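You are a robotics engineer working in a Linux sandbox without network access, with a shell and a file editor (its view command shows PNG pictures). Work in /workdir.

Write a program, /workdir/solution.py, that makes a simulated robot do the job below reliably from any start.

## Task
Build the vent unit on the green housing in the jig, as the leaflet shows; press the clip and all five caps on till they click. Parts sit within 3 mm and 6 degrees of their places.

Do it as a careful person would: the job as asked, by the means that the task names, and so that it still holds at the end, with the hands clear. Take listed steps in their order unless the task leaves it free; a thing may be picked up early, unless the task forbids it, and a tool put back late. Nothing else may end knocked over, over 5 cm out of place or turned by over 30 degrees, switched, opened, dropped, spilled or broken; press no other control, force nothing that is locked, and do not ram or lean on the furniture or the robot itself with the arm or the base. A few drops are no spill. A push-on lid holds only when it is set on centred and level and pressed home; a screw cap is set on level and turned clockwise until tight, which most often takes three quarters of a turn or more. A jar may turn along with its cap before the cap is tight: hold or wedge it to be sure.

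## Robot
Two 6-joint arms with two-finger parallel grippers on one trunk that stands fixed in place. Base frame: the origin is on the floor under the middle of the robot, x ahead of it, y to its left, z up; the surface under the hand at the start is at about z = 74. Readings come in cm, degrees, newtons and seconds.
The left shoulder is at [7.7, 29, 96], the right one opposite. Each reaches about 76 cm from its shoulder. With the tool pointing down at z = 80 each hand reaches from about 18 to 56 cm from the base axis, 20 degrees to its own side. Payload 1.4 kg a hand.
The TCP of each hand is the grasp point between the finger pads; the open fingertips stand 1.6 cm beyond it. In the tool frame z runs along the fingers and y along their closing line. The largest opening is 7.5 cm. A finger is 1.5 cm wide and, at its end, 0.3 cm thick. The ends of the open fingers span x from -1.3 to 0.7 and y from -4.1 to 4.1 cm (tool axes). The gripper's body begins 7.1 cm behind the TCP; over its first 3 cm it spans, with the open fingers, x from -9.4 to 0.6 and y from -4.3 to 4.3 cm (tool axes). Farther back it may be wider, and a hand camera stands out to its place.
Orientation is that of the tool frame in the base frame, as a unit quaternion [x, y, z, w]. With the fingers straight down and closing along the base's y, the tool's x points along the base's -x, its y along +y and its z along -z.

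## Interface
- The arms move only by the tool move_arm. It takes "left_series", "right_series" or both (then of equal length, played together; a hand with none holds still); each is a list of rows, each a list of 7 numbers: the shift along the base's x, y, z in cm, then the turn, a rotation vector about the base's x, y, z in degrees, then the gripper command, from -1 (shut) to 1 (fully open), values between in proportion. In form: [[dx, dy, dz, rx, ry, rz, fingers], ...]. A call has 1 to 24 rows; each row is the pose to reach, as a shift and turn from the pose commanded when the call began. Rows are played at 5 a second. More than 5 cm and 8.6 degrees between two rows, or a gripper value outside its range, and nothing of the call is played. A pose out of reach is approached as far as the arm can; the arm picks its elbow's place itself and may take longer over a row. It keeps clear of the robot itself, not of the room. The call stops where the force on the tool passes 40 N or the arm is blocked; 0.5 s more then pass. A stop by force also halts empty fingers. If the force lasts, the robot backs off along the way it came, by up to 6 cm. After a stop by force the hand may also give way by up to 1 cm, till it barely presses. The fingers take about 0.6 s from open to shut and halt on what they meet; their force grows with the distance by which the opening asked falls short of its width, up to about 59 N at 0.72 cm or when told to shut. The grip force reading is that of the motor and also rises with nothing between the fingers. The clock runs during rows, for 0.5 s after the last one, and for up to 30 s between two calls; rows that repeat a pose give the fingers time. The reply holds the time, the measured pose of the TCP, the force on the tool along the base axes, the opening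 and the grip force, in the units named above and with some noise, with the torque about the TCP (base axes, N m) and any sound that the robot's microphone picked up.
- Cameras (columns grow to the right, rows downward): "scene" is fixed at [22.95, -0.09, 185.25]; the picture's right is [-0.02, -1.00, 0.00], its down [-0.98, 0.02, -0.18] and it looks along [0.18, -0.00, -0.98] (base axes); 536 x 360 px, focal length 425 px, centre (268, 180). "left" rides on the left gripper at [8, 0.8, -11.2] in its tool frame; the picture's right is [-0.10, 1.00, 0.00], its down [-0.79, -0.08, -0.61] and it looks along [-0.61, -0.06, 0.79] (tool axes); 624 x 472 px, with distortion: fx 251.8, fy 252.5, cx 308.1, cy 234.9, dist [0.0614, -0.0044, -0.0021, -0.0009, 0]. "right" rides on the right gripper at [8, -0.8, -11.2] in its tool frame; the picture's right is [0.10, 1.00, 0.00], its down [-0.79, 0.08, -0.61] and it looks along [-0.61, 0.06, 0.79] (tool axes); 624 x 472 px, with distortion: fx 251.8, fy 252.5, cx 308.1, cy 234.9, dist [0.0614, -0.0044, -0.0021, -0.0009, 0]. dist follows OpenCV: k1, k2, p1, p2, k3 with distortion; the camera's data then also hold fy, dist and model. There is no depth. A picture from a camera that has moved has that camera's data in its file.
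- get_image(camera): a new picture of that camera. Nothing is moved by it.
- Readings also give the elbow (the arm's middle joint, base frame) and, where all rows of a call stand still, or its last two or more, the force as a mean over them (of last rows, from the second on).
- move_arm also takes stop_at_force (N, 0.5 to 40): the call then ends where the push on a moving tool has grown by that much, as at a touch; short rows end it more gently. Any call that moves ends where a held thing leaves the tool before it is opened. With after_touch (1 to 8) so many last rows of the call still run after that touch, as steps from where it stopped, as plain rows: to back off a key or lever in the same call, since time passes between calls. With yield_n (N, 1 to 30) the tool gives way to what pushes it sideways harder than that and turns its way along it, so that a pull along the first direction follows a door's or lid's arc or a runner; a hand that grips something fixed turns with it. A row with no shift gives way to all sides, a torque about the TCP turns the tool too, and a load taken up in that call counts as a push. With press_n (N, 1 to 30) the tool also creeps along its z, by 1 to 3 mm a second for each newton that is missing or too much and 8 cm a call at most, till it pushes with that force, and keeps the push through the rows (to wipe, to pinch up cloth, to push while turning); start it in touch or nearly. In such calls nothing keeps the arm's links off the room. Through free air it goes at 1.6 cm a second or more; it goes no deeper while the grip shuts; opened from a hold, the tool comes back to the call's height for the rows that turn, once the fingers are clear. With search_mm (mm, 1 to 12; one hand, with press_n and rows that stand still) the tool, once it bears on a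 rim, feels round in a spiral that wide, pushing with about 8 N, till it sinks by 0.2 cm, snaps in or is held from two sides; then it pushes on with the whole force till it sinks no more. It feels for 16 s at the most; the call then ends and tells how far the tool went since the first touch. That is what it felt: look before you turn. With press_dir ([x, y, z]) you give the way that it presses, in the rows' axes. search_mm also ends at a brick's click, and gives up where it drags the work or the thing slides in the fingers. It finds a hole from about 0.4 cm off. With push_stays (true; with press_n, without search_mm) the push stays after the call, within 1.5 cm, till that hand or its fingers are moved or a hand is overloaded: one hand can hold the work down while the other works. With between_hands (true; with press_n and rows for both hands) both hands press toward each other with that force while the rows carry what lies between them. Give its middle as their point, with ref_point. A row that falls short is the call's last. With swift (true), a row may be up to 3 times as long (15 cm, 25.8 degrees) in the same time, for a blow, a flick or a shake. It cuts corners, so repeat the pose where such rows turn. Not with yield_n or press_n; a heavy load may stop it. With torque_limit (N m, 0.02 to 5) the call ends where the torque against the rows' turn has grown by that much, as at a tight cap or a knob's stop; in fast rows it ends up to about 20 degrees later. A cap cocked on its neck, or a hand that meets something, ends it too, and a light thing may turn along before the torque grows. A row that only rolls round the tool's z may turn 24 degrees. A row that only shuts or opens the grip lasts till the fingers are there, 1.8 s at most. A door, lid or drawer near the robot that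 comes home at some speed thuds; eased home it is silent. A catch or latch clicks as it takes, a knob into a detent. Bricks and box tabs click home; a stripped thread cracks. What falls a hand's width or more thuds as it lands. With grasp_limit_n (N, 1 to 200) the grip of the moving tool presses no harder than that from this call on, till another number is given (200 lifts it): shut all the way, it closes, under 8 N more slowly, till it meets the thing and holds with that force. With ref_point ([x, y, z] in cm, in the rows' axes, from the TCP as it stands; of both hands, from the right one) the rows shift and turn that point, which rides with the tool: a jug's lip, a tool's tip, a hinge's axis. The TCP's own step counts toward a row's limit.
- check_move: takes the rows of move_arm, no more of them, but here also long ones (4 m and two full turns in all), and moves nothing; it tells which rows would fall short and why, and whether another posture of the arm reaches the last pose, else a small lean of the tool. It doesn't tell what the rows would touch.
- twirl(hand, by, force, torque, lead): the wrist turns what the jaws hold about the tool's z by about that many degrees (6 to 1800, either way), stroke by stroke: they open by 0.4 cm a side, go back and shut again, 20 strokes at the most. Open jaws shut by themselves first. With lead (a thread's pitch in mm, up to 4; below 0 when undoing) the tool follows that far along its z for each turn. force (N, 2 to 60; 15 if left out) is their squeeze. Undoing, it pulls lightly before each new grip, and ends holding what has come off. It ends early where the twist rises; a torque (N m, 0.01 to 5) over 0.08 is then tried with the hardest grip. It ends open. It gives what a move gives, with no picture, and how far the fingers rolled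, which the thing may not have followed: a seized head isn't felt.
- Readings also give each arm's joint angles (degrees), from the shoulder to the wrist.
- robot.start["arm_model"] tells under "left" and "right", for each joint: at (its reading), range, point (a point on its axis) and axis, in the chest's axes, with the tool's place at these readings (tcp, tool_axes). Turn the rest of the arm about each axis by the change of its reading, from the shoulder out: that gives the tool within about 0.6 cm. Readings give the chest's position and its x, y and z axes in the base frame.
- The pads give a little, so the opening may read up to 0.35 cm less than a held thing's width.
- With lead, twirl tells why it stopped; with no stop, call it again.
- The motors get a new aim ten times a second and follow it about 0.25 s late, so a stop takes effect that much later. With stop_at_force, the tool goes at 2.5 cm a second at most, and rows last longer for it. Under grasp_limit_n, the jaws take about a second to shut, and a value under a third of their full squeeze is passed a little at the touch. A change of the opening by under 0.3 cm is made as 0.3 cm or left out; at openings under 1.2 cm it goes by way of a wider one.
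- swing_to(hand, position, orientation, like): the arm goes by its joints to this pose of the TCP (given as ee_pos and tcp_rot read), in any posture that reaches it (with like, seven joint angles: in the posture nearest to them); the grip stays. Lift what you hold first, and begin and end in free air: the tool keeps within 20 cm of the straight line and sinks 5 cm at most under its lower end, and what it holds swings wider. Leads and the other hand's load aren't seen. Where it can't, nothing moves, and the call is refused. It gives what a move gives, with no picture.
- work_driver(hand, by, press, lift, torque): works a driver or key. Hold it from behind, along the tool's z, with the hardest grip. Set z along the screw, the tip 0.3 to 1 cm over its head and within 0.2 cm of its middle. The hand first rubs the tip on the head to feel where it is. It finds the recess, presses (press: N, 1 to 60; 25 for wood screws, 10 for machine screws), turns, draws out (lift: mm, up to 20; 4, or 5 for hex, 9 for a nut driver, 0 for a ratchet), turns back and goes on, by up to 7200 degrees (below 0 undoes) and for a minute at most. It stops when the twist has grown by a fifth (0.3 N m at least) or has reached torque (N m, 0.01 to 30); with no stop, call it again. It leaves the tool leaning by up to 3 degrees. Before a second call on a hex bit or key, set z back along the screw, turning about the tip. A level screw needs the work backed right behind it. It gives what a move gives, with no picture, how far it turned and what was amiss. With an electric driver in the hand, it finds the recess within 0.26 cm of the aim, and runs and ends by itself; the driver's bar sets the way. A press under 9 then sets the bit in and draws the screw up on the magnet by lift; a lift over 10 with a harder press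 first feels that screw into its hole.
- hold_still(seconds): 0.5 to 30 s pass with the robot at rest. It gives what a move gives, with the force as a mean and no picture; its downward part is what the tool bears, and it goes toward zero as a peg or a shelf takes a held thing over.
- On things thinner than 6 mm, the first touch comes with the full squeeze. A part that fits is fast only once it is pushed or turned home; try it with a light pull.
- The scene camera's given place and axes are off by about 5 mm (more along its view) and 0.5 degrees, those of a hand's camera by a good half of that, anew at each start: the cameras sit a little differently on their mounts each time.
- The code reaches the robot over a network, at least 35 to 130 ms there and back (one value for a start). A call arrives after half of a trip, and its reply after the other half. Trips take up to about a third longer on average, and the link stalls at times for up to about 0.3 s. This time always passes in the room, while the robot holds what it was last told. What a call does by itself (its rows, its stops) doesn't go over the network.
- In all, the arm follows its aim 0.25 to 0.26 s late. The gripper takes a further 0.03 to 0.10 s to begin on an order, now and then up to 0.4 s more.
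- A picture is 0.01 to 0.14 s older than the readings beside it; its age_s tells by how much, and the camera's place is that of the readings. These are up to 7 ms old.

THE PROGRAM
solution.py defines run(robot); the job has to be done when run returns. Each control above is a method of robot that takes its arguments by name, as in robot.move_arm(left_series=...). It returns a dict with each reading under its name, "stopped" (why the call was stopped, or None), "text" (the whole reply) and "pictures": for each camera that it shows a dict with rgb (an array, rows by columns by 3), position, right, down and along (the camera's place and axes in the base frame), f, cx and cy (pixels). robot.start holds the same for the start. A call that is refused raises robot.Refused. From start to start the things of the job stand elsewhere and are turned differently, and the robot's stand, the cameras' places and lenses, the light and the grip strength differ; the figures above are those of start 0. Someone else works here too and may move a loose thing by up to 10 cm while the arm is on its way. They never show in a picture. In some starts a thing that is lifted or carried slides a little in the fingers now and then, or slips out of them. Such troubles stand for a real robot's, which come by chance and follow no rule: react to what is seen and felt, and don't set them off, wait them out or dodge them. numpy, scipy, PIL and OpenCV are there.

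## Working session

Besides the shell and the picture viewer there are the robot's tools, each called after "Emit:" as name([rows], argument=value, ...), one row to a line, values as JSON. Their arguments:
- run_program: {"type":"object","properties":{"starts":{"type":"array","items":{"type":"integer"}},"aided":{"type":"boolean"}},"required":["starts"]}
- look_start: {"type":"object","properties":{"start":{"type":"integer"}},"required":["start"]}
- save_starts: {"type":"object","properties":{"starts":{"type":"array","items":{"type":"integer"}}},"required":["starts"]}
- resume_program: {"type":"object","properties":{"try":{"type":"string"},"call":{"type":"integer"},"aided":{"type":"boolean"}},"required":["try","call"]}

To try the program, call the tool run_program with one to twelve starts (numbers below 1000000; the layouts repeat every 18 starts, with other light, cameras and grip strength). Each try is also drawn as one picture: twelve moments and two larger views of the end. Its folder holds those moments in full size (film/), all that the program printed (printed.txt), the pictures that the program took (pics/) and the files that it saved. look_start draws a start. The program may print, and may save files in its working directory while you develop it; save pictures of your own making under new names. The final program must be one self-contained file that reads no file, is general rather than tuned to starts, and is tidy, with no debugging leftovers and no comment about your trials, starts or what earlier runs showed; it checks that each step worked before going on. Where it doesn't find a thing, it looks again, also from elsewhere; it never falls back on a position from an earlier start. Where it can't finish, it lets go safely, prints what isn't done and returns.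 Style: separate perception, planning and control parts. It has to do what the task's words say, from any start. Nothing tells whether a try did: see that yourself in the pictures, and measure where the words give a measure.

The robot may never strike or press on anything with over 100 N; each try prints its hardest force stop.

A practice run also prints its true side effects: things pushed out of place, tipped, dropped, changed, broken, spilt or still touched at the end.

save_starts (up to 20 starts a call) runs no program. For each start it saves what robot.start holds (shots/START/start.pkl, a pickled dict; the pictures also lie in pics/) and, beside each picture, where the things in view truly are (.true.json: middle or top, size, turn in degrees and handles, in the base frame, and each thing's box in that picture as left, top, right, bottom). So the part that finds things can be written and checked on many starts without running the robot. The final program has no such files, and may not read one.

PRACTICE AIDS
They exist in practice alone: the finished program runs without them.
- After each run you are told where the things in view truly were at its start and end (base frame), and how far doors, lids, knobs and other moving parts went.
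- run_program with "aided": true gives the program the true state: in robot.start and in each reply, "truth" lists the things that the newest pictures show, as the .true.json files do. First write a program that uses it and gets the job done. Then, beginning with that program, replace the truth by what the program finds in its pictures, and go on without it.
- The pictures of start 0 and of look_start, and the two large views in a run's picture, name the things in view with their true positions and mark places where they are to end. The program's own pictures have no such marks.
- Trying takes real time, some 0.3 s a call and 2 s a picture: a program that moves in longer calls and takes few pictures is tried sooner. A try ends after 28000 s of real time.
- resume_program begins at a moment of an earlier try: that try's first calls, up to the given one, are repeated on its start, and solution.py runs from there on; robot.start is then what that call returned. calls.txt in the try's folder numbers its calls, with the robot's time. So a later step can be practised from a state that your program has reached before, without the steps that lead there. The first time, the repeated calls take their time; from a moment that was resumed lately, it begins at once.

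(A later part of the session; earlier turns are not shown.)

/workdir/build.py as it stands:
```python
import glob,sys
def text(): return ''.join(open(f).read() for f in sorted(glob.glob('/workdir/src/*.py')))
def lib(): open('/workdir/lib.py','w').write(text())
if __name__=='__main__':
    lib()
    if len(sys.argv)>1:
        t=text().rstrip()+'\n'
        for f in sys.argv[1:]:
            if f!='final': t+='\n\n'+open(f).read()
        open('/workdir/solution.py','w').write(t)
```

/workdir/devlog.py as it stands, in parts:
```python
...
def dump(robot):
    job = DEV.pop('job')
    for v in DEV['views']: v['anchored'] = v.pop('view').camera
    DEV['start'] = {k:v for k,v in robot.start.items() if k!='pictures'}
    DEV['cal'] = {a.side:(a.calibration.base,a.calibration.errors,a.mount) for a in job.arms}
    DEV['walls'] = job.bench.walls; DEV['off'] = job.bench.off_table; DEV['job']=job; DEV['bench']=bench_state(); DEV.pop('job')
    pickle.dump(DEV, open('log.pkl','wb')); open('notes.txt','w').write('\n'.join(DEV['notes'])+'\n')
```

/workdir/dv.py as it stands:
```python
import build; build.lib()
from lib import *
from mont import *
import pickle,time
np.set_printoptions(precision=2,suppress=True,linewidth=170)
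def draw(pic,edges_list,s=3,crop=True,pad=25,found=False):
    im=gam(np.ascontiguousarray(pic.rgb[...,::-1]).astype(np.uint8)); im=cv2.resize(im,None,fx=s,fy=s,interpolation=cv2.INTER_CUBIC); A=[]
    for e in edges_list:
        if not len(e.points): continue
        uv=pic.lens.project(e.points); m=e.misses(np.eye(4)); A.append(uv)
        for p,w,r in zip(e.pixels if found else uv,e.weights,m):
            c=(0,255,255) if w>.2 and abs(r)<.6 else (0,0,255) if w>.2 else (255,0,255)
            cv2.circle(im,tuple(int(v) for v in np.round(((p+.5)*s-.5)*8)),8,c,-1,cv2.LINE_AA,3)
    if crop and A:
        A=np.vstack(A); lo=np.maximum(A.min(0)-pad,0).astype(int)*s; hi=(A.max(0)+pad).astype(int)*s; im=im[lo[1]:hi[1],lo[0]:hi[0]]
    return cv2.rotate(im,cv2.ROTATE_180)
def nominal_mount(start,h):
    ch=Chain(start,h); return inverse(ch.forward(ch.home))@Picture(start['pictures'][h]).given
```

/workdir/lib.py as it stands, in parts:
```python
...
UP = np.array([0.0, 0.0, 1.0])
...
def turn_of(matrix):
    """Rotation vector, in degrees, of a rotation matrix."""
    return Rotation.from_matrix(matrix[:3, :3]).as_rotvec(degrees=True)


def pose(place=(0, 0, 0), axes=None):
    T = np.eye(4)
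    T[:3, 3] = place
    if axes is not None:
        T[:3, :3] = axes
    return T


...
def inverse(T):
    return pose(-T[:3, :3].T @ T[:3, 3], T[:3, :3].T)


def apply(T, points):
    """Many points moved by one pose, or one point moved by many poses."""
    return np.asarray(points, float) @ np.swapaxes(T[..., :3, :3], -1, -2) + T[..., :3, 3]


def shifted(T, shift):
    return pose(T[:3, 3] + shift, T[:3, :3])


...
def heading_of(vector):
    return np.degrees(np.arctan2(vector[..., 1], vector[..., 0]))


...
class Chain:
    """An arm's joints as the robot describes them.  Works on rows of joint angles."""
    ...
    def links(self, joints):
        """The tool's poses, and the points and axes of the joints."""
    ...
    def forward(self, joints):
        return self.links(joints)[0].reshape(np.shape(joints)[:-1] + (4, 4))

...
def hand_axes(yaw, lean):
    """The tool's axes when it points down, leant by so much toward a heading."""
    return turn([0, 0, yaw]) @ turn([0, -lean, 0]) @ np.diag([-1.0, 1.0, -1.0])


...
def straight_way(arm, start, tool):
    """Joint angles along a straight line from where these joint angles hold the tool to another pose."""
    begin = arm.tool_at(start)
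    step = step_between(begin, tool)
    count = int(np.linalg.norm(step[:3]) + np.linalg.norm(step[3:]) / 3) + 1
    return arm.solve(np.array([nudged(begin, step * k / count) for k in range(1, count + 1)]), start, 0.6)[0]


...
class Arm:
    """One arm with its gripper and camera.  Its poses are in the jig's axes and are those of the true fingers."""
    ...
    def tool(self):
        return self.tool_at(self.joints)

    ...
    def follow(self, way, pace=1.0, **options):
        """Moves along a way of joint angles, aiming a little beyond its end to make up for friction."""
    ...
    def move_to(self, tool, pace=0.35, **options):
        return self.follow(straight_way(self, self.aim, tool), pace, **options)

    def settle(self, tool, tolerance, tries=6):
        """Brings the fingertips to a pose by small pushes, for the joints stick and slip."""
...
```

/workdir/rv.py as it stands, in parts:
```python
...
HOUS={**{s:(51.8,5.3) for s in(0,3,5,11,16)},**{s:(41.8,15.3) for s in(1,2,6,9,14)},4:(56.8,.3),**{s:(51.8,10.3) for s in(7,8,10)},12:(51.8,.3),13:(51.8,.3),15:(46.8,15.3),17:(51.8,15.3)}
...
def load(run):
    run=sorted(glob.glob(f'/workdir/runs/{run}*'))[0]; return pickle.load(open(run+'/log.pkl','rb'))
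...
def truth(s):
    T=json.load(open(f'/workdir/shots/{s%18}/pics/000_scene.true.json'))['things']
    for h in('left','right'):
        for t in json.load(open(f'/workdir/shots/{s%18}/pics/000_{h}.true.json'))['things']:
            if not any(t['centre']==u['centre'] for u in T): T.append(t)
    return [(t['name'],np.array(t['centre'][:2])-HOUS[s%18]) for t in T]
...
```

```bash
cd /workdir && cat > t15.py <<'E'
from rv import *
D=load(sys.argv[1]); a,b=int(sys.argv[2]),int(sys.argv[3])
for m in D['moves']:
    if a<=m['call']<=b:
        r=m['rows']
        print(m['call'],m['side'][0],len(r),'want-before',r[-1]-m['before'][0],'err',m['joints']-r[-1],'F',m['reply'][m['side']+'_contact_force'],m['options'] or '')
E
python3 t15.py 012 36 72; python3 t15.py 012 138 150; python3 - <<'E'
import pickle
D=pickle.load(open('/workdir/runs/012_start2/log.pkl','rb'))
print(D['moves'][30]['reply']['text'])
print([ (k,v) for k,v in D['moves'][30]['reply'].items() if k!='text'])
E
```

```text
36 l 18 want-before [ 59.38  43.38 -24.22 -19.2   -0.06  -5.57] err [ 0.11 -0.25  0.01 -0.18  0.08  0.13] F [-0.3, 0.9, 0.1] 
38 l 8 want-before [ 0.18  5.38  3.61 -8.57 -0.08  0.15] err [ 0.05 -0.36  0.31 -0.02  0.07  0.07] F [-2.6, 2.6, -0.1] 
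40 l 4 want-before [ 0.08  1.02  0.18 -1.14 -0.07  0.06] err [-0.02 -0.46  0.52 -0.28  0.01 -0.  ] F [-0.8, 1.1, -0.1] 
41 l 3 want-before [ 0.02  0.46 -0.52  0.28 -0.01  0.  ] err [-0.01 -0.39  0.36 -0.19  0.01  0.11] F [0.9, -0.7, 0.3] {'grasp_limit_n': 30}
42 l 12 want-before [-22.5   -8.99   1.97   7.05   0.02   7.39] err [-0.06  0.08  0.21 -0.38  0.21 -0.11] F [1.6, -0.8, -0.3] 
44 l 5 want-before [ 0.03  0.67  1.14 -1.8  -0.21  0.  ] err [ 0.13  0.29 -0.3   0.21  0.16  0.05] F [-1.3, 0.3, -0.4] 
46 l 3 want-before [ 0.05 -0.24  0.13  0.16 -0.16 -0.03] err [ 0.03  0.28 -0.05  0.05  0.08  0.22] F [-2.6, 1.6, 0.4] 
47 l 3 want-before [-0.03 -0.28  0.05 -0.05 -0.08 -0.22] err [-0.05  0.11  0.17 -0.24  0.02  0.03] F [-0.4, 1.3, 0.5] 
48 l 3 want-before [ 0.05 -0.11 -0.17  0.24 -0.02 -0.03] err [-0.07  0.09 -0.02  0.07 -0.01 -0.1 ] F [0.6, -0.4, 0.1] 
49 l 3 want-before [ 0.07 -0.09  0.02 -0.07  0.01  0.1 ] err [-0.01  0.1   0.01  0.03 -0.01 -0.04] F [0.3, 0.9, 0.0] 
50 l 7 want-before [ 0.01  1.1   1.02 -2.26  0.01  0.04] err [-0.1   0.04 -0.01 -0.13 -0.07 -0.13] F [0.1, -0.5, -0.5] 
51 l 8 want-before [ 0.1   2.66  1.65 -4.21  0.07  0.13] err [ 0.02 -0.18 -0.16  0.23 -0.06 -0.01] F [2.2, -0.7, -0.3] 
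53 l 2 want-before [0. 0. 0. 0. 0. 0.] err [ 0.01  0.07 -0.05  0.12  0.08  0.01] F [-1.4, -0.1, 0.3] 
54 l 3 want-before [-0.01 -0.07  0.05 -0.12 -0.08 -0.01] err [-0.02  0.05 -0.07  0.16  0.08 -0.02] F [-0.4, -0.7, -0.2] 
55 l 8 want-before [-0.02 -4.08 -2.92  7.    0.   -0.02] err [-0.11  0.25  0.16 -0.08 -0.08 -0.  ] F [-3.3, 1.1, -0.6] 
57 l 19 want-before [ 18.22  28.3  -56.12  13.25   0.1   -1.54] err [-0.08  0.46  0.05  0.15 -0.11  0.03] F [1.3, -0.8, 0.8] 
59 l 8 want-before [-0.23  3.97  2.41 -7.05 -0.01 -0.44] err [ 0.11 -0.79  0.85 -0.34  0.08  0.15] F [-2.3, 1.7, 0.3] 
61 l 6 want-before [-0.29  0.48  1.64 -1.84 -0.12 -0.31] err [ 0.1   0.17 -1.12  0.98  0.18  0.04] F [-0.8, 0.6, 0.6] 
62 l 3 want-before [-0.1  -0.17  1.12 -0.98 -0.18 -0.04] err [ 0.1   0.23 -0.88  0.53  0.1  -0.1 ] F [-0.8, 1.7, -0.4] {'grasp_limit_n': 30}
63 l 15 want-before [ -7.7  -19.27  18.11   3.2    0.3    1.11] err [ 0.28  0.39 -1.11  0.78  0.06 -0.09] F [4.2, -3.1, 1.1] 
64 l 15 want-before [-10.07 -26.42  53.58 -28.98   0.33   1.54] err [-0.09 -0.49  0.07  0.17 -0.05 -0.1 ] F [-0.1, 0.3, -0.4] 
66 l 5 want-before [-0.02  1.65  1.19 -2.77  0.07  0.08] err [ 0.08  0.01 -0.12  0.41 -0.03 -0.01] F [-0.7, -0.1, -0.2] 
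67 l 3 want-before [-0.08 -0.01  0.12 -0.41  0.03  0.01] err [-0.01  0.06 -0.23  0.37 -0.02 -0.1 ] F [0.5, 0.1, -0.6] 
69 l 7 want-before [-0.    1.49  1.05 -2.63  0.07  0.08] err [ 0.07 -0.36 -0.43  0.42  0.07  0.07] F [1.1, -1.3, 3.4] 
70 l 7 want-before [-0.07  2.45  1.52 -3.61 -0.07 -0.06] err [ 0.3  -2.28 -1.41  3.33  0.1   0.06] F [-0.1, 0.4, 10.5] 
72 l 2 want-before [0. 0. 0. 0. 0. 0.] err [ 0.06 -0.2  -0.02  0.19 -0.09  0.07] F [-0.9, 0.6, 2.0] 
138 l 3 want-before [ 0.01 -0.93  0.83 -0.02  0.46 -0.03] err [-0.1   0.78 -0.72 -0.05 -0.49 -0.05] F [1.8, -0.9, 0.1] 
139 l 3 want-before [ 0.1  -0.78  0.72  0.05  0.49  0.05] err [-0.03  0.84 -0.74  0.02 -0.46  0.02] F [-0.3, -0.6, 0.3] 
140 l 3 want-before [ 0.03 -0.84  0.74 -0.02  0.46 -0.02] err [-0.04  0.8  -0.67 -0.01 -0.46  0.  ] F [-0.1, 1.3, -0.2] 
141 l 3 want-before [ 0.04 -0.8   0.67  0.01  0.46 -0.  ] err [-0.04  0.83 -0.73  0.01 -0.46  0.01] F [0.0, -1.0, 0.0] 
143 l 3 want-before [-0.02 -1.    0.99 -0.27  0.04  0.03] err [ 0.03  1.01 -0.92  0.13 -0.18 -0.03] F [1.6, -0.9, -0.1] 
144 l 3 want-before [-0.03 -1.01  0.92 -0.13  0.18  0.03] err [-0.01  0.96 -0.44 -0.29 -0.18 -0.06] F [0.7, -0.6, -0.1] 
145 l 3 want-before [ 0.01 -0.96  0.44  0.29  0.18  0.06] err [ 0.01  0.94 -0.5  -0.12 -0.15 -0.04] F [-1.0, -0.4, -1.0] 
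146 l 3 want-before [-0.01 -0.94  0.5   0.12  0.15  0.04] err [-0.01  0.83 -0.4  -0.11 -0.15 -0.06] F [-0.4, 0.2, -0.8] 
147 l 3 want-before [ 0.01 -0.83  0.4   0.11  0.15  0.06] err [ 0.12  0.89 -0.53 -0.04 -0.14  0.07] F [-3.3, 1.7, -0.1] 
148 l 3 want-before [-0.12 -0.89  0.53  0.04  0.14 -0.07] err [ 0.    0.91 -0.64  0.06 -0.15 -0.05] F [0.2, -0.8, 0.1] 
149 l 7 want-before [ 0.01  0.17  1.69 -2.18  0.15  0.06] err [ 0.04  0.54 -0.33 -0.14 -0.11 -0.01] F [-1.6, 0.3, 0.1] 
150 l 7 want-before [-0.02  1.21  1.58 -2.86  0.11  0.03] err [ 0.06 -0.04 -0.81  0.77 -0.04  0.01] F [-0.5, -0.9, 3.3] 
t: 117.8
left_ee_pos: [41.39, 14.7, 77.84]
left_tcp_rot: [0.146, 0.989, -0.015, 0.016]
left_contact_force: [2.2, -0.7, -0.3]
left_moment: [-0.04, 0.01, 0.0]
left_gripper_width: 1.08
left_gripper_force: 28.4
left_joint angles: [22.2, 44.2, 0.0, 90.4, 43.3, 88.8, 5.4]
left_elbow: [24.91, 22.28, 114.9]
right_ee_pos: [28.82, -35.77, 97.77]
right_tcp_rot: [0.145, 0.989, 0.035, -0.004]
right_contact_force: [0.1, 0.0, -1.0]
right_moment: [-0.03, 0.01, 0.03]
right_gripper_width: 7.5
right_gripper_force: 0.1
right_joint angles: [-16.9, 2.5, 0.0, 102.9, 75.7, 86.1, -0.3]
right_elbow: [9.01, -30.91, 122.41]
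left joints allow a turn about the tool's z of: [130.0, -110.0]
chest position: [-0.02, -0.0, 96.0]
chest axes: [[1.0, 0.0, 0.0], [0.0, 1.0, 0.0], [0.0, 0.0, 1.0]]
[('stopped', None), ('t', 117.8), ('left_ee_pos', [41.39, 14.7, 77.84]), ('left_tcp_rot', [0.146, 0.989, -0.015, 0.016]), ('left_contact_force', [2.2, -0.7, -0.3]), ('left_moment', [-0.04, 0.01, 0.0]), ('left_gripper_width', 1.08), ('left_gripper_force', 28.4), ('left_joint angles', [22.2, 44.2, 0.0, 90.4, 43.3, 88.8, 5.4]), ('left_elbow', [24.91, 22.28, 114.9]), ('right_ee_pos', [28.82, -35.77, 97.77]), ('right_tcp_rot', [0.145, 0.989, 0.035, -0.004]), ('right_contact_force', [0.1, 0.0, -1.0]), ('right_moment', [-0.03, 0.01, 0.03]), ('right_gripper_width', 7.5), ('right_gripper_force', 0.1), ('right_joint angles', [-16.9, 2.5, 0.0, 102.9, 75.7, 86.1, -0.3]), ('right_elbow', [9.01, -30.91, 122.41]), ("left joints allow a turn about the tool's z of", [130.0, -110.0]), ('chest position', [-0.02, -0.0, 96.0]), ('chest axes', [[1.0, 0.0, 0.0], [0.0, 1.0, 0.0], [0.0, 0.0, 1.0]]), ('truth', [{'name': 'brass bush', 'centre': [41.7, 15.3, 76.5], 'size': [2.0, 2.0, 2.5], 'yaw': 145.0, 'tilt': 0, 'foot_top_z': [75.2, 77.7]}, {'name': 'fan wheel', 'centre': [48.2, -4.7, 75.1], 'size': [8.4, 8.4, 2.2], 'yaw': -178.0, 'tilt': 0, 'foot_top_z': [74.0, 76.2]}, {'name': 'pleated filter', 'centre': [50.8, 48.0, 76.9], 'size': [8.4, 0.5, 3.5], 'yaw': 0.0, 'tilt': 0, 'foot_top_z': [75.2, 78.7]}, {'name': 'rubber damper', 'centre': [40.8, -17.5, 74.6], 'size': [1.8, 1.8, 1.2], 'yaw': 46.0, 'tilt': 0, 'foot_top_z': [74.0, 75.2]}, {'name': 'pleated filter', 'centre': [50.8, 43.5, 76.9], 'size': [8.4, 0.5, 3.5], 'yaw': 0.0, 'tilt': 0, 'foot_top_z': [75.2, 78.7]}, {'name': 'rubber damper', 'centre': [26.3, -15.0, 74.6], 'size': [1.8,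 1.8, 1.2], 'yaw': -62.0, 'tilt': 0, 'foot_top_z': [74.0, 75.2]}, {'name': 'pleated filter', 'centre': [50.8, 39.0, 76.9], 'size': [8.4, 0.5, 3.5], 'yaw': 0.0, 'tilt': 0, 'foot_top_z': [75.2, 78.7]}, {'name': 'rubber damper', 'centre': [39.2, -27.7, 74.6], 'size': [1.8, 1.8, 1.2], 'yaw': -15.0, 'tilt': 0, 'foot_top_z': [74.0, 75.2]}, {'name': 'pleated filter', 'centre': [50.8, 34.5, 76.9], 'size': [8.4, 0.5, 3.5], 'yaw': 0.0, 'tilt': 0, 'foot_top_z': [75.2, 78.7]}, {'name': 'rubber damper', 'centre': [29.3, -3.1, 74.6], 'size': [1.8, 1.8, 1.2], 'yaw': -69.0, 'tilt': 0, 'foot_top_z': [74.0, 75.2]}, {'name': 'slotted vent cover', 'centre': [34.4, 43.1, 75.0], 'size': [14.0, 14.0, 2.1], 'yaw': -40.0, 'tilt': 0, 'foot_top_z': [74.0, 76.1]}, {'name': 'spindle clip', 'centre': [57.5, 15.6, 74.5], 'size': [1.8, 1.8, 1.0], 'yaw': 48.0, 'tilt': 0, 'foot_top_z': [74.0, 74.9]}, {'name': 'corner cap', 'centre': [55.6, -34.7, 74.7], 'size': [1.6, 1.6, 1.4], 'yaw': 149.0, 'tilt': 0, 'foot_top_z': [74.0, 75.4]}, {'name': 'corner cap', 'centre': [48.4, -28.2, 74.7], 'size': [1.6, 1.6, 1.4], 'yaw': 64.0, 'tilt': 0, 'foot_top_z': [74.0, 75.4]}, {'name': 'corner cap', 'centre': [29.2, 2.4, 74.7], 'size': [1.6, 1.6, 1.4], 'yaw': -79.0, 'tilt': 0, 'foot_top_z': [74.0, 75.4]}, {'name': 'corner cap', 'centre': [53.5, -21.3, 74.7], 'size': [1.6, 1.6, 1.4], 'yaw': 142.0, 'tilt': 0, 'foot_top_z': [74.0, 75.4]}])]
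```

```bash
cd /workdir && cat > t16.py <<'E'
from dv import *
L=pickle.load(open('runs/007_start0/log.pkl','rb'))
prev=None
for h,tag,qc,qm,r in L:
    if isinstance(tag,tuple) and tag[0]=='one' and h=='left':
        A=tag[1]; j=np.abs(A).argmax()
        print(j,'%5.2f'%A[j],'moved',qm-prev,'  lag %.2f'%(A[j]-(qm-prev)[j]))
    prev=qm
E
python3 t16.py; cat x_fric.py | tail -22
```

```text
0  0.21 moved [ 0.08 -0.01  0.02 -0.12  0.03 -0.05]   lag 0.13
0 -0.21 moved [ 0.03 -0.03  0.04 -0.02  0.01  0.03]   lag -0.24
0  0.32 moved [-0.01 -0.    0.03 -0.03 -0.01 -0.01]   lag 0.33
0 -0.32 moved [ 0.16 -0.04  0.07 -0.04  0.02 -0.09]   lag -0.48
0  0.42 moved [-0.01 -0.    0.    0.   -0.03 -0.12]   lag 0.43
0 -0.42 moved [-0.03 -0.01 -0.03  0.02 -0.15 -0.11]   lag -0.39
0  0.52 moved [ 0.15  0.01 -0.02  0.04  0.13 -0.11]   lag 0.38
0 -0.52 moved [-0.04 -0.   -0.02  0.02 -0.02 -0.04]   lag -0.48
0  0.63 moved [-0.02 -0.06  0.15 -0.13 -0.15 -0.13]   lag 0.65
0 -0.63 moved [ 0.05  0.11 -0.06  0.06 -0.02 -0.06]   lag -0.68
0  0.84 moved [ 0.19 -0.03 -0.03  0.07  0.01 -0.15]   lag 0.65
0 -0.84 moved [-0.19  0.02 -0.03  0.02  0.08  0.03]   lag -0.65
1  0.30 moved [-0.08  0.05 -0.06  0.01 -0.03 -0.07]   lag 0.25
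1 -0.30 moved [ 0.01  0.01 -0.23  0.33 -0.01  0.01]   lag -0.31
1  0.45 moved [ 0.02 -0.13  0.36 -0.34  0.02  0.01]   lag 0.58
1 -0.45 moved [-0.05  0.05 -0.03 -0.02 -0.02 -0.05]   lag -0.50
1  0.60 moved [-0.    0.01  0.08 -0.09  0.02  0.11]   lag 0.59
1 -0.60 moved [ 0.04  0.06 -0.04 -0.01 -0.01 -0.08]   lag -0.66
1  0.75 moved [-0.18  0.25 -0.16  0.27 -0.1  -0.03]   lag 0.50
1 -0.75 moved [ 0.05 -0.23  0.2  -0.21  0.03 -0.09]   lag -0.52
1  0.90 moved [-0.05  0.08  0.17 -0.   -0.02  0.09]   lag 0.82
1 -0.90 moved [ 0.06 -0.19  0.2  -0.26 -0.05  0.07]   lag -0.71
1  1.20 moved [ 0.13  0.2   0.02  0.   -0.03 -0.1 ]   lag 1.00
1 -1.20 moved [ 0.   -0.36 -0.01  0.11 -0.08  0.  ]   lag -0.84
2  0.30 moved [-0.13 -0.01 -0.03  0.03 -0.03 -0.01]   lag 0.33
2 -0.30 moved [-0.05 -0.04 -0.21  0.25 -0.02 -0.05]   lag -0.09
2  0.45 moved [ 0.08  0.06  0.24 -0.03  0.09 -0.03]   lag 0.21
2 -0.45 moved [ 0.03 -0.05 -0.07 -0.12  0.04  0.  ]   lag -0.38
2  0.60 moved [-0.15 -0.01  0.2   0.06  0.04 -0.03]   lag 0.40
2 -0.60 moved [ 0.05 -0.03  0.03 -0.11  0.04  0.04]   lag -0.63
2  0.75 moved [-0.01  0.12  0.09  0.13 -0.08 -0.11]   lag 0.66
2 -0.75 moved [ 0.15 -0.08 -0.33  0.15 -0.04  0.02]   lag -0.42
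2  0.90 moved [-0.02 -0.01  0.34 -0.07  0.07 -0.02]   lag 0.56
2 -0.90 moved [-0.06 -0.01  0.32 -0.42  0.01  0.05]   lag -1.22
2  1.20 moved [0.15 0.09 0.   0.14 0.   0.03]   lag 1.20
2 -1.20 moved [-0.05 -0.16  0.29 -0.62 -0.05  0.05]   lag -1.49
3  0.30 moved [-0.02  0.1  -0.14  0.17 -0.02  0.01]   lag 0.13
3 -0.30 moved [0. 0. 0. 0. 0. 0.]   lag -0.30
3  0.45 moved [ 0.04  0.    0.17  0.05 -0.04 -0.07]   lag 0.40
3 -0.45 moved [-0.02 -0.06  0.   -0.05  0.01 -0.02]   lag -0.40
3  0.60 moved [-0.05 -0.    0.04  0.18 -0.06 -0.04]   lag 0.42
3 -0.60 moved [ 0.1  -0.04 -0.07  0.01  0.01 -0.14]   lag -0.61
3  0.75 moved [-0.09  0.08 -0.27  0.55 -0.02 -0.32]   lag 0.20
3 -0.75 moved [ 0.02 -0.11  0.21 -0.44  0.03 -0.12]   lag -0.31
3  0.90 moved [ 0.08 -0.06  0.16  0.04  0.1  -0.06]   lag 0.86
3 -0.90 moved [-0.11  0.05  0.09 -0.27 -0.12  0.03]   lag -0.63
3  1.20 moved [ 0.01  0.05 -0.1   0.4  -0.09 -0.2 ]   lag 0.80
3 -1.20 moved [ 0.09 -0.05  0.07 -0.27 -0.09 -0.14]   lag -0.93
4  0.30 moved [-0.07  0.05 -0.33  0.41 -0.02  0.07]   lag 0.32
4 -0.30 moved [-0.1   0.04 -0.05 -0.02 -0.26 -0.05]   lag -0.04
4  0.45 moved [ 0.01  0.01 -0.01  0.    0.01  0.01]   lag 0.44
4 -0.45 moved [-0.01 -0.09  0.15 -0.23 -0.22  0.01]   lag -0.23
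4  0.60 moved [-0.04  0.1  -0.15  0.15 -0.14 -0.01]   lag 0.74
4 -0.60 moved [ 0.12  0.   -0.07  0.05 -0.24 -0.17]   lag -0.36
4  0.75 moved [-0.07 -0.03  0.01  0.01 -0.14 -0.04]   lag 0.89
4 -0.75 moved [-0.09 -0.06  0.08 -0.09 -0.4  -0.14]   lag -0.35
4  0.90 moved [-0.03  0.02  0.02 -0.03 -0.03 -0.14]   lag 0.93
4 -0.90 moved [-0.01 -0.    0.07 -0.1  -0.36 -0.05]   lag -0.54
4  1.20 moved [ 0.12  0.06 -0.03  0.19 -0.    0.  ]   lag 1.20
4 -1.20 moved [ 0.06 -0.08  0.18 -0.14 -0.35 -0.09]   lag -0.85
            out.append((h,tag,ch.solve(Ts[-1])[0],ch.solve(rd(r))[0],r)); return r
        def goq(q0,q1,tag,n=None):
            n=n or int(np.ceil(np.abs(q1-q0).max()/3)); return play(list(ch.forward(np.linspace(q0,q1,n+1)[1:])),tag)
        def wait(t):
            r=robot.hold_still(seconds=t); out.append((h,'wait%g'%t,ch.solve(st['cmd'])[0],ch.solve(rd(r))[0],r))
        q0=ch.solve(st['cmd'])[0]; q,m=ch.solve(pose(P,ori(yaw,lean))); print(q,m,ch.straight)
        goq(q0,q-2,'go'); goq(q-2,q,'up2',2); wait(.5); wait(1); wait(3)
        for s,n in((.1,8),(-.1,14),(.25,6),(-.25,6)):
            for k in range(n): goq(q,q+s,'step%g'%s,1); q=q+s
        wait(1); wait(3)
        for s in(1,-1,1.5,-1.5): goq(q,q+s,'jump%g'%s,1); q=q+s; wait(.5)
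        for s in(1.5,-1.5): goq(q,q+s,'ramp%g'%s,6); q=q+s; wait(.5)
        if h=='left':
            for e in(34,28,24,20,17,15):
                q1=q.copy(); q1[1]+=(q[2]-e)*.55; q1[2]=e; q1[3]+=(q[2]-e)*.45
                c=st['cmd']; T=ch.forward(q1); rows=[[*map(float,T[:3,3]-c[:3,3]),*map(float,turn_of(T[:3,:3]@c[:3,:3].T)),1.]]
                print(e,T[:3,3],robot.check_move(left_series=rows)['text'][:300])
                r=goq(q,q1,'elbow%g'%e); q=q1; print(r['left_joint angles'],r['stopped'],r['text'][:120])
            r=play([shifted(st['cmd'],[2,0,0])],'beyond'); print(r['text'],[k for k in r])
            st['cmd']=rd(r); q=ch.solve(st['cmd'])[0]
            goq(q,q0+[0,0,0,0,0,0],'back',24)
    pickle.dump(out,open('log.pkl','wb'))
```

```bash
cd /workdir && cat > t16.py <<'E'
from dv import *
L=pickle.load(open('runs/006_start0/log.pkl','rb'))
st=pickle.load(open('shots/0/start.pkl','rb'))
ch=Chain(st,'left'); print(ch.points,ch.axes,ch.end[:3,3])
prev=None
for h,tag,qc,qm,r in L[:75]:
    if h=='left':
        J=np.array(r['left_joint angles'])[ch.used]
        T=ch.forward(qc); M=ch.forward(qm)
        print('%-9s'%tag,'lag',qc-qm,' cart',(T-M)[:3,3],turn_of(T@inverse(M)), 'moved', (M-prev)[:3,3] if prev is not None else '')
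        prev=M
E
python3 t16.py
```

```text
[[  6.    30.    91.92]
 [  7.72  28.98  96.01]
 [ 13.4   25.6  121.57]
 [ 35.09  12.73 120.98]
 [ 38.43  10.74 113.55]
 [ 35.02  12.78 110.05]] [[ 0.    0.   -1.  ]
 [ 0.51  0.86  0.  ]
 [ 0.51  0.86  0.  ]
 [ 0.51  0.86  0.  ]
 [ 0.86 -0.51 -0.01]
 [ 0.01 -0.    1.  ]] [30.54 12.87 96.98]
go        lag [-0.04  0.37 -0.25 -0.66  0.03 -0.19]  cart [ 0.36 -0.05 -0.05] [-0.04 -0.56 -0.11] moved 
up2       lag [0.24 0.6  0.02 0.21 0.3  0.37]  cart [-0.17 -0.09 -0.5 ] [0.37 0.75 0.22] moved [-1.56 -0.58 -2.54]
wait0.5   lag [ 0.16  0.52 -0.04  0.23  0.28  0.29]  cart [-0.13 -0.03 -0.41] [0.35 0.64 0.22] moved [-0.04 -0.06 -0.09]
wait1     lag [ 0.15  0.51 -0.02  0.23  0.27  0.28]  cart [-0.13 -0.02 -0.41] [0.35 0.64 0.22] moved [ 0.   -0.01  0.  ]
wait3     lag [0.15 0.43 0.11 0.07 0.29 0.28]  cart [-0.12 -0.02 -0.4 ] [0.33 0.53 0.23] moved [-0.01 -0.   -0.01]
step0.1   lag [ 0.23  0.56 -0.35  0.36  0.46  0.46]  cart [-0.05 -0.08 -0.28] [0.39 0.47 0.38] moved [-0.18  0.03 -0.26]
step0.1   lag [ 0.15  0.6  -0.25  0.34  0.32  0.65]  cart [-0.09 -0.05 -0.36] [0.24 0.65 0.57] moved [-0.07 -0.05 -0.06]
step0.1   lag [ 0.27  0.47 -0.15  0.11  0.39  0.18]  cart [-0.05 -0.11 -0.3 ] [0.41 0.32 0.05] moved [-0.15  0.03 -0.21]
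step0.1   lag [ 0.18  0.4  -0.02  0.18  0.25  0.35]  cart [-0.12 -0.06 -0.32] [0.26 0.5  0.24] moved [-0.04 -0.07 -0.12]
step0.1   lag [ 0.21  0.46 -0.22  0.4   0.35  0.38]  cart [-0.12 -0.05 -0.28] [0.37 0.55 0.28] moved [-0.11 -0.03 -0.18]
step0.1   lag [ 0.04  0.56 -0.15  0.36  0.06  0.42]  cart [-0.13 -0.01 -0.39] [0.15 0.77 0.36] moved [-0.1  -0.07 -0.03]
step0.1   lag [ 0.09  0.44 -0.09  0.15  0.18  0.21]  cart [-0.07 -0.02 -0.3 ] [0.24 0.45 0.17] moved [-0.18 -0.01 -0.22]
step0.1   lag [0.13 0.4  0.03 0.22 0.18 0.37]  cart [-0.16 -0.03 -0.34] [0.24 0.6  0.27] moved [-0.02 -0.01 -0.1 ]
step-0.1  lag [ 0.05  0.34 -0.13  0.14  0.09  0.29]  cart [-0.04 -0.03 -0.2 ] [0.09 0.34 0.24] moved [-0.01  0.02  0.  ]
step-0.1  lag [-0.01  0.31 -0.32  0.06 -0.02  0.1 ]  cart [ 0.1  -0.04 -0.08] [-0.04  0.07  0.1 ] moved [-0.02  0.03  0.01]
step-0.1  lag [ 0.06  0.11 -0.22  0.27  0.21  0.01]  cart [-0.01  0.02  0.  ] [0.23 0.1  0.04] moved [ 0.22 -0.03  0.06]
step-0.1  lag [-0.07  0.07 -0.43  0.2  -0.02 -0.09]  cart [0.13 0.02 0.15] [-0.03 -0.15 -0.02] moved [-0.03  0.02 -0.01]
step-0.1  lag [-0.17  0.01 -0.47  0.11 -0.11 -0.07]  cart [0.2  0.04 0.23] [-0.18 -0.3   0.06] moved [0.04 0.   0.06]
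step-0.1  lag [-0.16 -0.22 -0.13 -0.14  0.01 -0.23]  cart [0.18 0.1  0.26] [-0.06 -0.5  -0.04] moved [ 0.13 -0.03  0.12]
step-0.1  lag [-0.26 -0.02 -0.47  0.26 -0.28 -0.27]  cart [0.16 0.1  0.25] [-0.22 -0.18 -0.1 ] moved [0.13 0.02 0.15]
step-0.1  lag [-0.11 -0.27 -0.32  0.    0.15  0.14]  cart [0.2  0.06 0.38] [-0.12 -0.58  0.29] moved [0.07 0.07 0.01]
step-0.1  lag [-0.18 -0.19 -0.33  0.11  0.1   0.07]  cart [0.17 0.13 0.31] [-0.07 -0.4   0.29] moved [ 0.14 -0.04  0.21]
step-0.1  lag [-0.1  -0.3  -0.1  -0.19  0.04  0.02]  cart [0.17 0.04 0.31] [-0.16 -0.57  0.14] moved [0.11 0.11 0.15]
step-0.1  lag [-0.08 -0.14 -0.28  0.35 -0.04 -0.06]  cart [0.02 0.06 0.22] [-0.03 -0.07  0.01] moved [0.26 0.01 0.23]
step-0.1  lag [-0.11 -0.39 -0.15 -0.05 -0.07 -0.11]  cart [0.13 0.04 0.4 ] [-0.21 -0.56 -0.01] moved [-0.01  0.05 -0.03]
step-0.1  lag [-0.05 -0.04 -0.45  0.32 -0.   -0.18]  cart [0.09 0.03 0.24] [ 0.02 -0.19 -0.12] moved [0.15 0.04 0.3 ]
step-0.1  lag [-0.13 -0.2  -0.36  0.07 -0.2  -0.24]  cart [0.16 0.01 0.35] [-0.22 -0.44 -0.18] moved [0.04 0.04 0.04]
step0.25  lag [-0.05  0.09 -0.19  0.36 -0.   -0.04]  cart [-0.05  0.06 -0.01] [0.09 0.24 0.02] moved [-0.06 -0.12 -0.01]
step0.25  lag [ 0.14  0.29  0.15 -0.04  0.08  0.18]  cart [-0.1  -0.07 -0.31] [0.12 0.38 0.06] moved [-0.22  0.07 -0.06]
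step0.25  lag [ 0.31  0.42 -0.08  0.21  0.29  0.46]  cart [-0.14 -0.17 -0.3 ] [0.24 0.51 0.23] moved [-0.23  0.03 -0.36]
step0.25  lag [ 0.28  0.49 -0.05  0.38  0.42  0.67]  cart [-0.21 -0.09 -0.39] [0.37 0.74 0.5 ] moved [-0.21 -0.14 -0.27]
step0.25  lag [ 0.14  0.48 -0.16  0.46 -0.02  0.29]  cart [-0.19 -0.08 -0.33] [0.13 0.78 0.12] moved [-0.3  -0.07 -0.41]
step0.25  lag [0.18 0.48 0.07 0.42 0.26 0.44]  cart [-0.27 -0.01 -0.44] [0.39 0.89 0.32] moved [-0.2  -0.12 -0.23]
step-0.25 lag [ 0.13  0.15 -0.15  0.09  0.08  0.23]  cart [-0.01 -0.1  -0.05] [0.01 0.09 0.12] moved [ 0.02  0.14 -0.05]
step-0.25 lag [-0.   -0.2  -0.05 -0.27  0.08  0.05]  cart [ 0.15 -0.03  0.2 ] [-0.12 -0.5   0.08] moved [ 0.12 -0.01  0.1 ]
step-0.25 lag [-0.21 -0.41  0.04 -0.3  -0.12 -0.14]  cart [0.18 0.09 0.33] [-0.27 -0.61  0.03] moved [ 0.25 -0.06  0.23]
step-0.25 lag [-0.09 -0.62  0.11 -0.37  0.1   0.15]  cart [0.17 0.04 0.46] [-0.26 -0.85  0.26] moved [0.28 0.12 0.22]
step-0.25 lag [-0.19 -0.44 -0.33 -0.04 -0.12 -0.06]  cart [0.23 0.05 0.53] [-0.34 -0.75  0.08] moved [0.21 0.05 0.29]
step-0.25 lag [-0.18 -0.29 -0.32 -0.12 -0.22 -0.42]  cart [0.24 0.04 0.42] [-0.24 -0.69 -0.3 ] moved [0.26 0.08 0.48]
wait1     lag [-0.18 -0.29 -0.32 -0.12 -0.22 -0.42]  cart [0.24 0.04 0.42] [-0.24 -0.69 -0.3 ] moved [0. 0. 0.]
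wait3     lag [-0.17 -0.3  -0.28 -0.14 -0.22 -0.41]  cart [0.23 0.03 0.41] [-0.24 -0.69 -0.3 ] moved [0.01 0.01 0.01]
jump1     lag [ 0.15  0.39  0.4   0.24 -0.01  0.06]  cart [-0.34 -0.02 -0.54] [ 0.3   0.98 -0.11] moved [-0.52 -0.21 -0.49]
wait0.5   lag [ 0.14  0.38  0.43  0.21 -0.01  0.04]  cart [-0.34 -0.01 -0.55] [ 0.3   0.98 -0.11] moved [ 0.   -0.01  0.01]
jump-1    lag [-0.08 -0.61 -0.07 -0.59  0.09 -0.04]  cart [ 0.33 -0.01  0.59] [-0.31 -1.25  0.08] moved [0.42 0.26 0.3 ]
wait0.5   lag [-0.11 -0.61  0.15 -0.6  -0.09 -0.15]  cart [0.23 0.   0.47] [-0.35 -1.01 -0.06] moved [ 0.1  -0.01  0.12]
jump1.5   lag [0.27 0.34 0.51 0.14 0.39 0.39]  cart [-0.36 -0.01 -0.54] [0.53 0.87 0.24] moved [-1.06 -0.36 -1.12]
wait0.5   lag [0.24 0.33 0.21 0.19 0.3  0.35]  cart [-0.24 -0.05 -0.38] [0.37 0.64 0.2 ] moved [-0.12  0.04 -0.16]
jump-1.5  lag [-0.18 -0.18 -0.44  0.15 -0.09 -0.2 ]  cart [0.19 0.08 0.37] [-0.14 -0.46 -0.04] moved [1.22 0.24 1.38]
wait0.5   lag [-0.18 -0.18 -0.35  0.17 -0.11 -0.2 ]  cart [0.14 0.09 0.32] [-0.12 -0.35 -0.04] moved [ 0.05 -0.01  0.05]
ramp1.5   lag [0.19 0.47 0.01 0.24 0.3  0.42]  cart [-0.17 -0.04 -0.39] [0.35 0.64 0.31] moved [-1.34 -0.24 -1.42]
wait0.5   lag [ 0.18  0.48 -0.04  0.29  0.29  0.41]  cart [-0.16 -0.03 -0.37] [0.35 0.64 0.31] moved [-0.01 -0.01 -0.02]
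ramp-1.5  lag [-0.04 -0.33 -0.38 -0.11  0.05  0.03]  cart [ 0.24 -0.04  0.48] [-0.22 -0.78  0.08] moved [1.25 0.38 1.28]
wait0.5   lag [-0.04 -0.32 -0.36 -0.13  0.05  0.03]  cart [ 0.24 -0.04  0.47] [-0.22 -0.78  0.08] moved [ 0.   -0.    0.01]
elbow34   lag [ 0.03  0.59 -0.28  0.07  0.12 -0.01]  cart [ 0.04 -0.   -0.4 ] [0.23 0.32 0.02] moved [ 7.7  -2.49  2.13]
elbow28   lag [-0.01  0.03 -0.28 -0.56  0.06  0.05]  cart [ 0.3  -0.07  0.19] [-0.22 -0.78  0.08] moved [ 0.22 -0.09 -0.72]
elbow24   lag [ 0.04 -0.58 -0.5  -1.27  0.03 -0.05]  cart [ 0.64 -0.23  0.95] [-0.69 -2.25 -0.07] moved [-0.09  0.08 -0.88]
elbow20   lag [-0.03  0.16 -2.    0.55 -0.03 -0.08]  cart [ 0.28 -0.06  0.84] [-0.39 -1.23 -0.05] moved [ 0.56 -0.24 -0.04]
elbow17   lag [-0.01  0.07 -2.47  0.86  0.01 -0.08]  cart [ 0.26 -0.07  1.13] [-0.43 -1.48 -0.06] moved [ 0.14 -0.03 -0.42]
elbow15   lag [-0.06 -0.86 -0.75 -0.17 -0.09 -0.11]  cart [ 0.29 -0.05  1.22] [-0.58 -1.68 -0.08] moved [ 0.02 -0.03 -0.18]
beyond    lag [-0.65  3.66 -6.79  0.11 -0.28 -0.58]  cart [1.56 0.14 0.14] [-0.91 -2.9   0.  ] moved [ 0.12 -0.    0.8 ]
back      lag [ 0.17 -0.    0.13  0.11 -0.28  0.4 ]  cart [-0.18 -0.12 -0.03] [-0.11  0.34  0.23] moved [-28.36   0.59   3.89]
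```

```bash
cd /workdir && cat > t16.py <<'E'
from rv import *
D=load('012'); st=D['start']
for side in('left','right'):
    ch=Chain(st,side); E=[];P=[];Q=[]
    for m in D['moves']:
        if m['side']==side:
            r=m['reply']; J=np.array(r[side+'_joint angles'])[ch.used]; E.append(m['joints']-J); P.append(ch.forward(J)[:3,3]-r[side+'_ee_pos']);Q.append(J)
    E=np.array(E);P=np.array(P); print(side,E.mean(0),E.std(0),P.mean(0),P.std(0)); print(E[40:52]); print(st['arm_model'][side])
for s in(0,2): print(s,[(n,(p+HOUS[s]).round()) for n,p in truth(s)])
E
python3 t16.py
```

```text
left [-0.03  0.01 -0.03  0.01  0.   -0.01] [0.04 0.06 0.09 0.09 0.05 0.06] [-0.02 -0.01 -0.  ] [0.02 0.03 0.02]
[[-0.04 -0.08  0.1  -0.16  0.02 -0.01]
 [-0.04 -0.01  0.05 -0.1   0.03  0.04]
 [-0.07  0.04 -0.08 -0.01 -0.03 -0.01]
 [-0.04  0.02  0.02 -0.1   0.03 -0.06]
 [-0.08 -0.04 -0.02  0.04 -0.02 -0.05]
 [-0.09 -0.06 -0.03 -0.01 -0.17 -0.11]
 [-0.04  0.   -0.06  0.09 -0.02 -0.02]
 [-0.04  0.03 -0.13  0.03 -0.03 -0.01]
 [-0.09 -0.05 -0.01 -0.05 -0.1  -0.07]
 [ 0.01 -0.05  0.06 -0.02  0.    0.03]
 [-0.04 -0.04 -0.03 -0.04  0.   -0.02]
 [-0.1   0.06 -0.07  0.06  0.02  0.08]]
{'at': [-30.1, 5.33, 0.0, 95.9, 78.63, 90.76, -29.96], 'range': [[-148.0, 173.0], [-88.0, 118.0], [0.0, 0.0], [2.0, 175.0], [-88.0, 88.0], [2.0, 178.0], [-118.0, 118.0]], 'point': [[6.0, 30.0, -4.09], [7.73, 31.0, 0.0], [7.73, 31.0, 0.0], [9.85, 32.23, 26.29], [31.66, 44.87, 27.4], [35.09, 46.86, 20.01], [31.65, 44.92, 16.47]], 'axis': [[0.0, 0.0, -1.0], [-0.5015, 0.8652, 0.0], [0.0, 0.0, 0.0], [-0.5015, 0.8652, 0.0], [-0.5015, 0.8652, 0.0], [0.8652, 0.5015, 0.0024], [0.0045, -0.0126, 0.9999]], 'slides': [False, False, False, False, False, False, False], 'tcp': [27.19, 45.08, 3.39], 'tool_axes': [[-1.0, -0.0025,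 0.0045], [-0.0024, 0.9999, 0.0127], [-0.0045, 0.0126, -0.9999]]}
right [-0.    0.1  -0.15  0.07 -0.01 -0.01] [0.04 0.08 0.15 0.11 0.06 0.05] [-0.03 -0.01  0.  ] [0.02 0.02 0.03]
[[-0.01  0.17 -0.19  0.13  0.03 -0.03]
 [ 0.03  0.21 -0.12  0.05 -0.07  0.06]]
{'at': [28.32, 10.78, 0.0, 95.53, 73.53, 89.75, 28.12], 'range': [[-148.0, 173.0], [-88.0, 118.0], [0.0, 0.0], [2.0, 175.0], [-88.0, 88.0], [2.0, 178.0], [-118.0, 118.0]], 'point': [[6.0, -30.0, -4.09], [7.76, -29.05, 0.0], [7.76, -29.05, 0.0], [12.11, -26.71, 25.93], [34.29, -14.75, 24.81], [37.79, -12.87, 17.42], [34.31, -14.73, 13.88]], 'axis': [[0.0, 0.0, 1.0], [-0.4744, 0.8803, 0.0], [0.0, 0.0, 0.0], [-0.4744, 0.8803, 0.0], [-0.4744, 0.8803, 0.0], [-0.8803, -0.4744, -0.0028], [0.0003, 0.0052, -1.0]], 'slides': [False, False, False, False, False, False, False], 'tcp': [29.91, -14.67, 0.78], 'tool_axes': [[-1.0, -0.0035, -0.0003], [-0.0035, 1.0, 0.0052], [0.0003, 0.0052, -1.0]]}
0 [('brass bush', array([36.,  9.])), ('fan wheel', array([ 65., -15.])), ('pleated filter', array([61., 38.])), ('rubber damper', array([ 53., -20.])), ('pleated filter', array([61., 34.])), ('rubber damper', array([ 44., -10.])), ('pleated filter', array([61., 29.])), ('rubber damper', array([ 38., -28.])), ('pleated filter', array([61., 24.])), ('rubber damper', array([ 34., -30.])), ('slotted vent cover', array([42., 36.])), ('spindle clip', array([66.,  5.])), ('corner cap', array([36.,  4.])), ('corner cap', array([ 48., -46.])), ('corner cap', array([ 48., -21.])), ('corner cap', array([ 49., -12.]))]
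2 [('brass bush', array([36.,  2.])), ('fan wheel', array([48., -5.])), ('pleated filter', array([51., 48.])), ('rubber damper', array([ 41., -17.])), ('pleated filter', array([51., 44.])), ('rubber damper', array([ 26., -15.])), ('pleated filter', array([51., 39.])), ('rubber damper', array([ 39., -28.])), ('pleated filter', array([51., 34.])), ('rubber damper', array([29., -3.])), ('slotted vent cover', array([34., 43.])), ('spindle clip', array([58., 16.])), ('corner cap', array([ 56., -35.])), ('corner cap', array([ 48., -28.])), ('corner cap', array([29.,  2.])), ('corner cap', array([ 54., -21.]))]
```

```bash
cd /workdir && cat > x_dip.py <<'E'
import pickle
np.set_printoptions(precision=2, suppress=True, linewidth=170)
class Bare(Arm):
    def __init__(s,robot,side):
        s.robot,s.side=robot,side; s.chain=Chain(robot.start,side); s.joints=s.chain.home; s._read(robot.start); s.aim=s.joints; s.grip=1.0; s.load=None; s.log=[]; s.tag=''
    def _read(s,r):
        J=np.array(r[s.side+'_joint angles'])[s.chain.used]; T,p,a=(x[0] for x in s.chain.links(J))
        A=np.radians(np.cross(a,T[:3,3]-p)).T
        s.joints=J+A.T@np.linalg.solve(A@A.T+0.03*np.eye(3)*.3,np.array(r[s.side+'_ee_pos'])-T[:3,3]); s.opening=r[s.side+'_gripper_width']
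    def tool_at(s,q): return s.chain.forward(q)
    def solve(s,T,seed=None,margin=0.): return s.chain.solve(T,seed,margin)
    def play(s,rows,**o):
        r=Arm.play(s,rows,**o); s.log.append((s.tag,np.array(rows),s.joints,r[s.side+'_contact_force'],r['t'])); return r
    def sync(s):
        T=s.chain.forward(s.joints); t=time.time()
        J=np.insert(s.joints,2,0)
        r=s.robot.swing_to(hand=s.side,position=[float(x) for x in T[:3,3]],orientation=[float(x) for x in Rotation.from_matrix(T[:3,:3]).as_quat()],like=[float(x) for x in J])
        s.aim=s.joints; s._read(r); print('sync',s.joints-s.aim,r['t'],r['stopped'],[l for l in r['text'].split('\n') if not l.startswith(('t:','left','right','chest'))])
import time
def tip(T): return apply(T,2*UP)
def run(robot):
    rng=np.random.default_rng(1); out={}
    for side,cases in(('left',(([42,12,90],0),([55,8,90],25))),('right',(([50,-2,90],27),))):
        A=Bare(robot,side); q0=A.joints; A.sync()
        for P,lean in cases:
            T0=pose(P,hand_axes(heading_of(np.array(P)-A.chain.points[0]),lean))
            A.tag='go'; A.follow(straight_way(A,A.aim,T0)); A.sync()
            for variant in(1,2,3,4):
                E=[];N=[]
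                for trial in range(8):
                    T=shifted(T0,rng.uniform(-1,1,3)); n0=len(A.log); A.tag=(P[0],variant,trial)
                    err=lambda:tip(A.tool())-tip(T)
                    A.move_to(shifted(T,rng.uniform(-.2,.2,3)+3*UP),.6)
                    if variant==1:
                        A.move_to(shifted(T,.35*UP)); A.settle(shifted(T,.35*UP),.05); h=err(); A.move_to(T,.15); E.append(np.r_[h,err()])
                    if variant==2:
                        q=A.solve(T,A.joints)[0]; dz=(tip(A.tool_at(q-[0,1,0,0,0,0]))-tip(T))[2]; e=np.eye(6)[1]
                        H=A.tool_at(q-e*.35/dz); A.move_to(H); A.settle(H,.05); h=tip(A.tool())-tip(H); a=A.aim.copy(); a[1]=A.joints[1]+.35
                        before=tip(A.tool()); A.play([a+e*k/4*.5/dz for k in range(1,5)]); after=tip(A.tool())
                        x=before+(after-before)*(tip(T)-before)[2]/(after-before)[2]-tip(T); x[2]=after[2]-tip(T)[2]; E.append(np.r_[h,x])
                    if variant in(3,4):
                        gain=.8 if variant==3 else .5
                        A.follow(straight_way(A,A.aim,shifted(T,1.2*UP)),.35); C=shifted(T,[0,0,.6]); rows=straight_way(A,A.aim,C); A.play(np.linspace(A.aim,rows[-1],4)[1:])
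                        for k in range(12):
                            h=err()
                            C=shifted(C,[-gain*h[0],-gain*h[1],-.15]); A.play([A.solve(C,A.aim)[0]])
                            if err()[2]<0.03: break
                        E.append(np.r_[h,err()])
                    N.append(len(A.log)-n0)
                E=np.array(E); print(side,P,'variant',variant,'calls',np.mean(N),'hover',np.linalg.norm(E[:,:2],axis=1),'\n    end',np.linalg.norm(E[:,3:5],axis=1),'mean',E[:,3:].mean(0),'sd',E[:,3:].std(0))
        if side=='left':
            T=pose([40,20,76.6],hand_axes(-15,0)); A.tag='table'; A.follow(straight_way(A,A.aim,shifted(T,10*UP))); A.move_to(shifted(T,UP))
            for k,o in enumerate([dict(press_n=3,press_dir=[0,0,-1])]*3+[dict(stop_at_force=3)]*3+[dict()]*3):
                A.move_to(shifted(T,UP)); A.move_to(shifted(T,-.2*UP)); b=A.tool()[:3,3]
                r=A.play([A.aim]*5,**o) if 'press_n' in o else A.play(np.linspace(A.aim,A.solve(shifted(T,-1.8*UP),A.aim)[0],6)[1:],**o)
                print(o,b,A.tool()[:3,3],r['left_contact_force'],r['t'],r['stopped'])
                A.move_to(shifted(T,UP)); print('   up',(A.tool()-T)[:3,3]); A.sync()
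            A.move_to(shifted(T,10*UP))
        A.follow([q0]); out[side]=A.log
    pickle.dump(out,open('log.pkl','wb'))
E
python3 build.py x_dip.py
```

```text
(no output)
```

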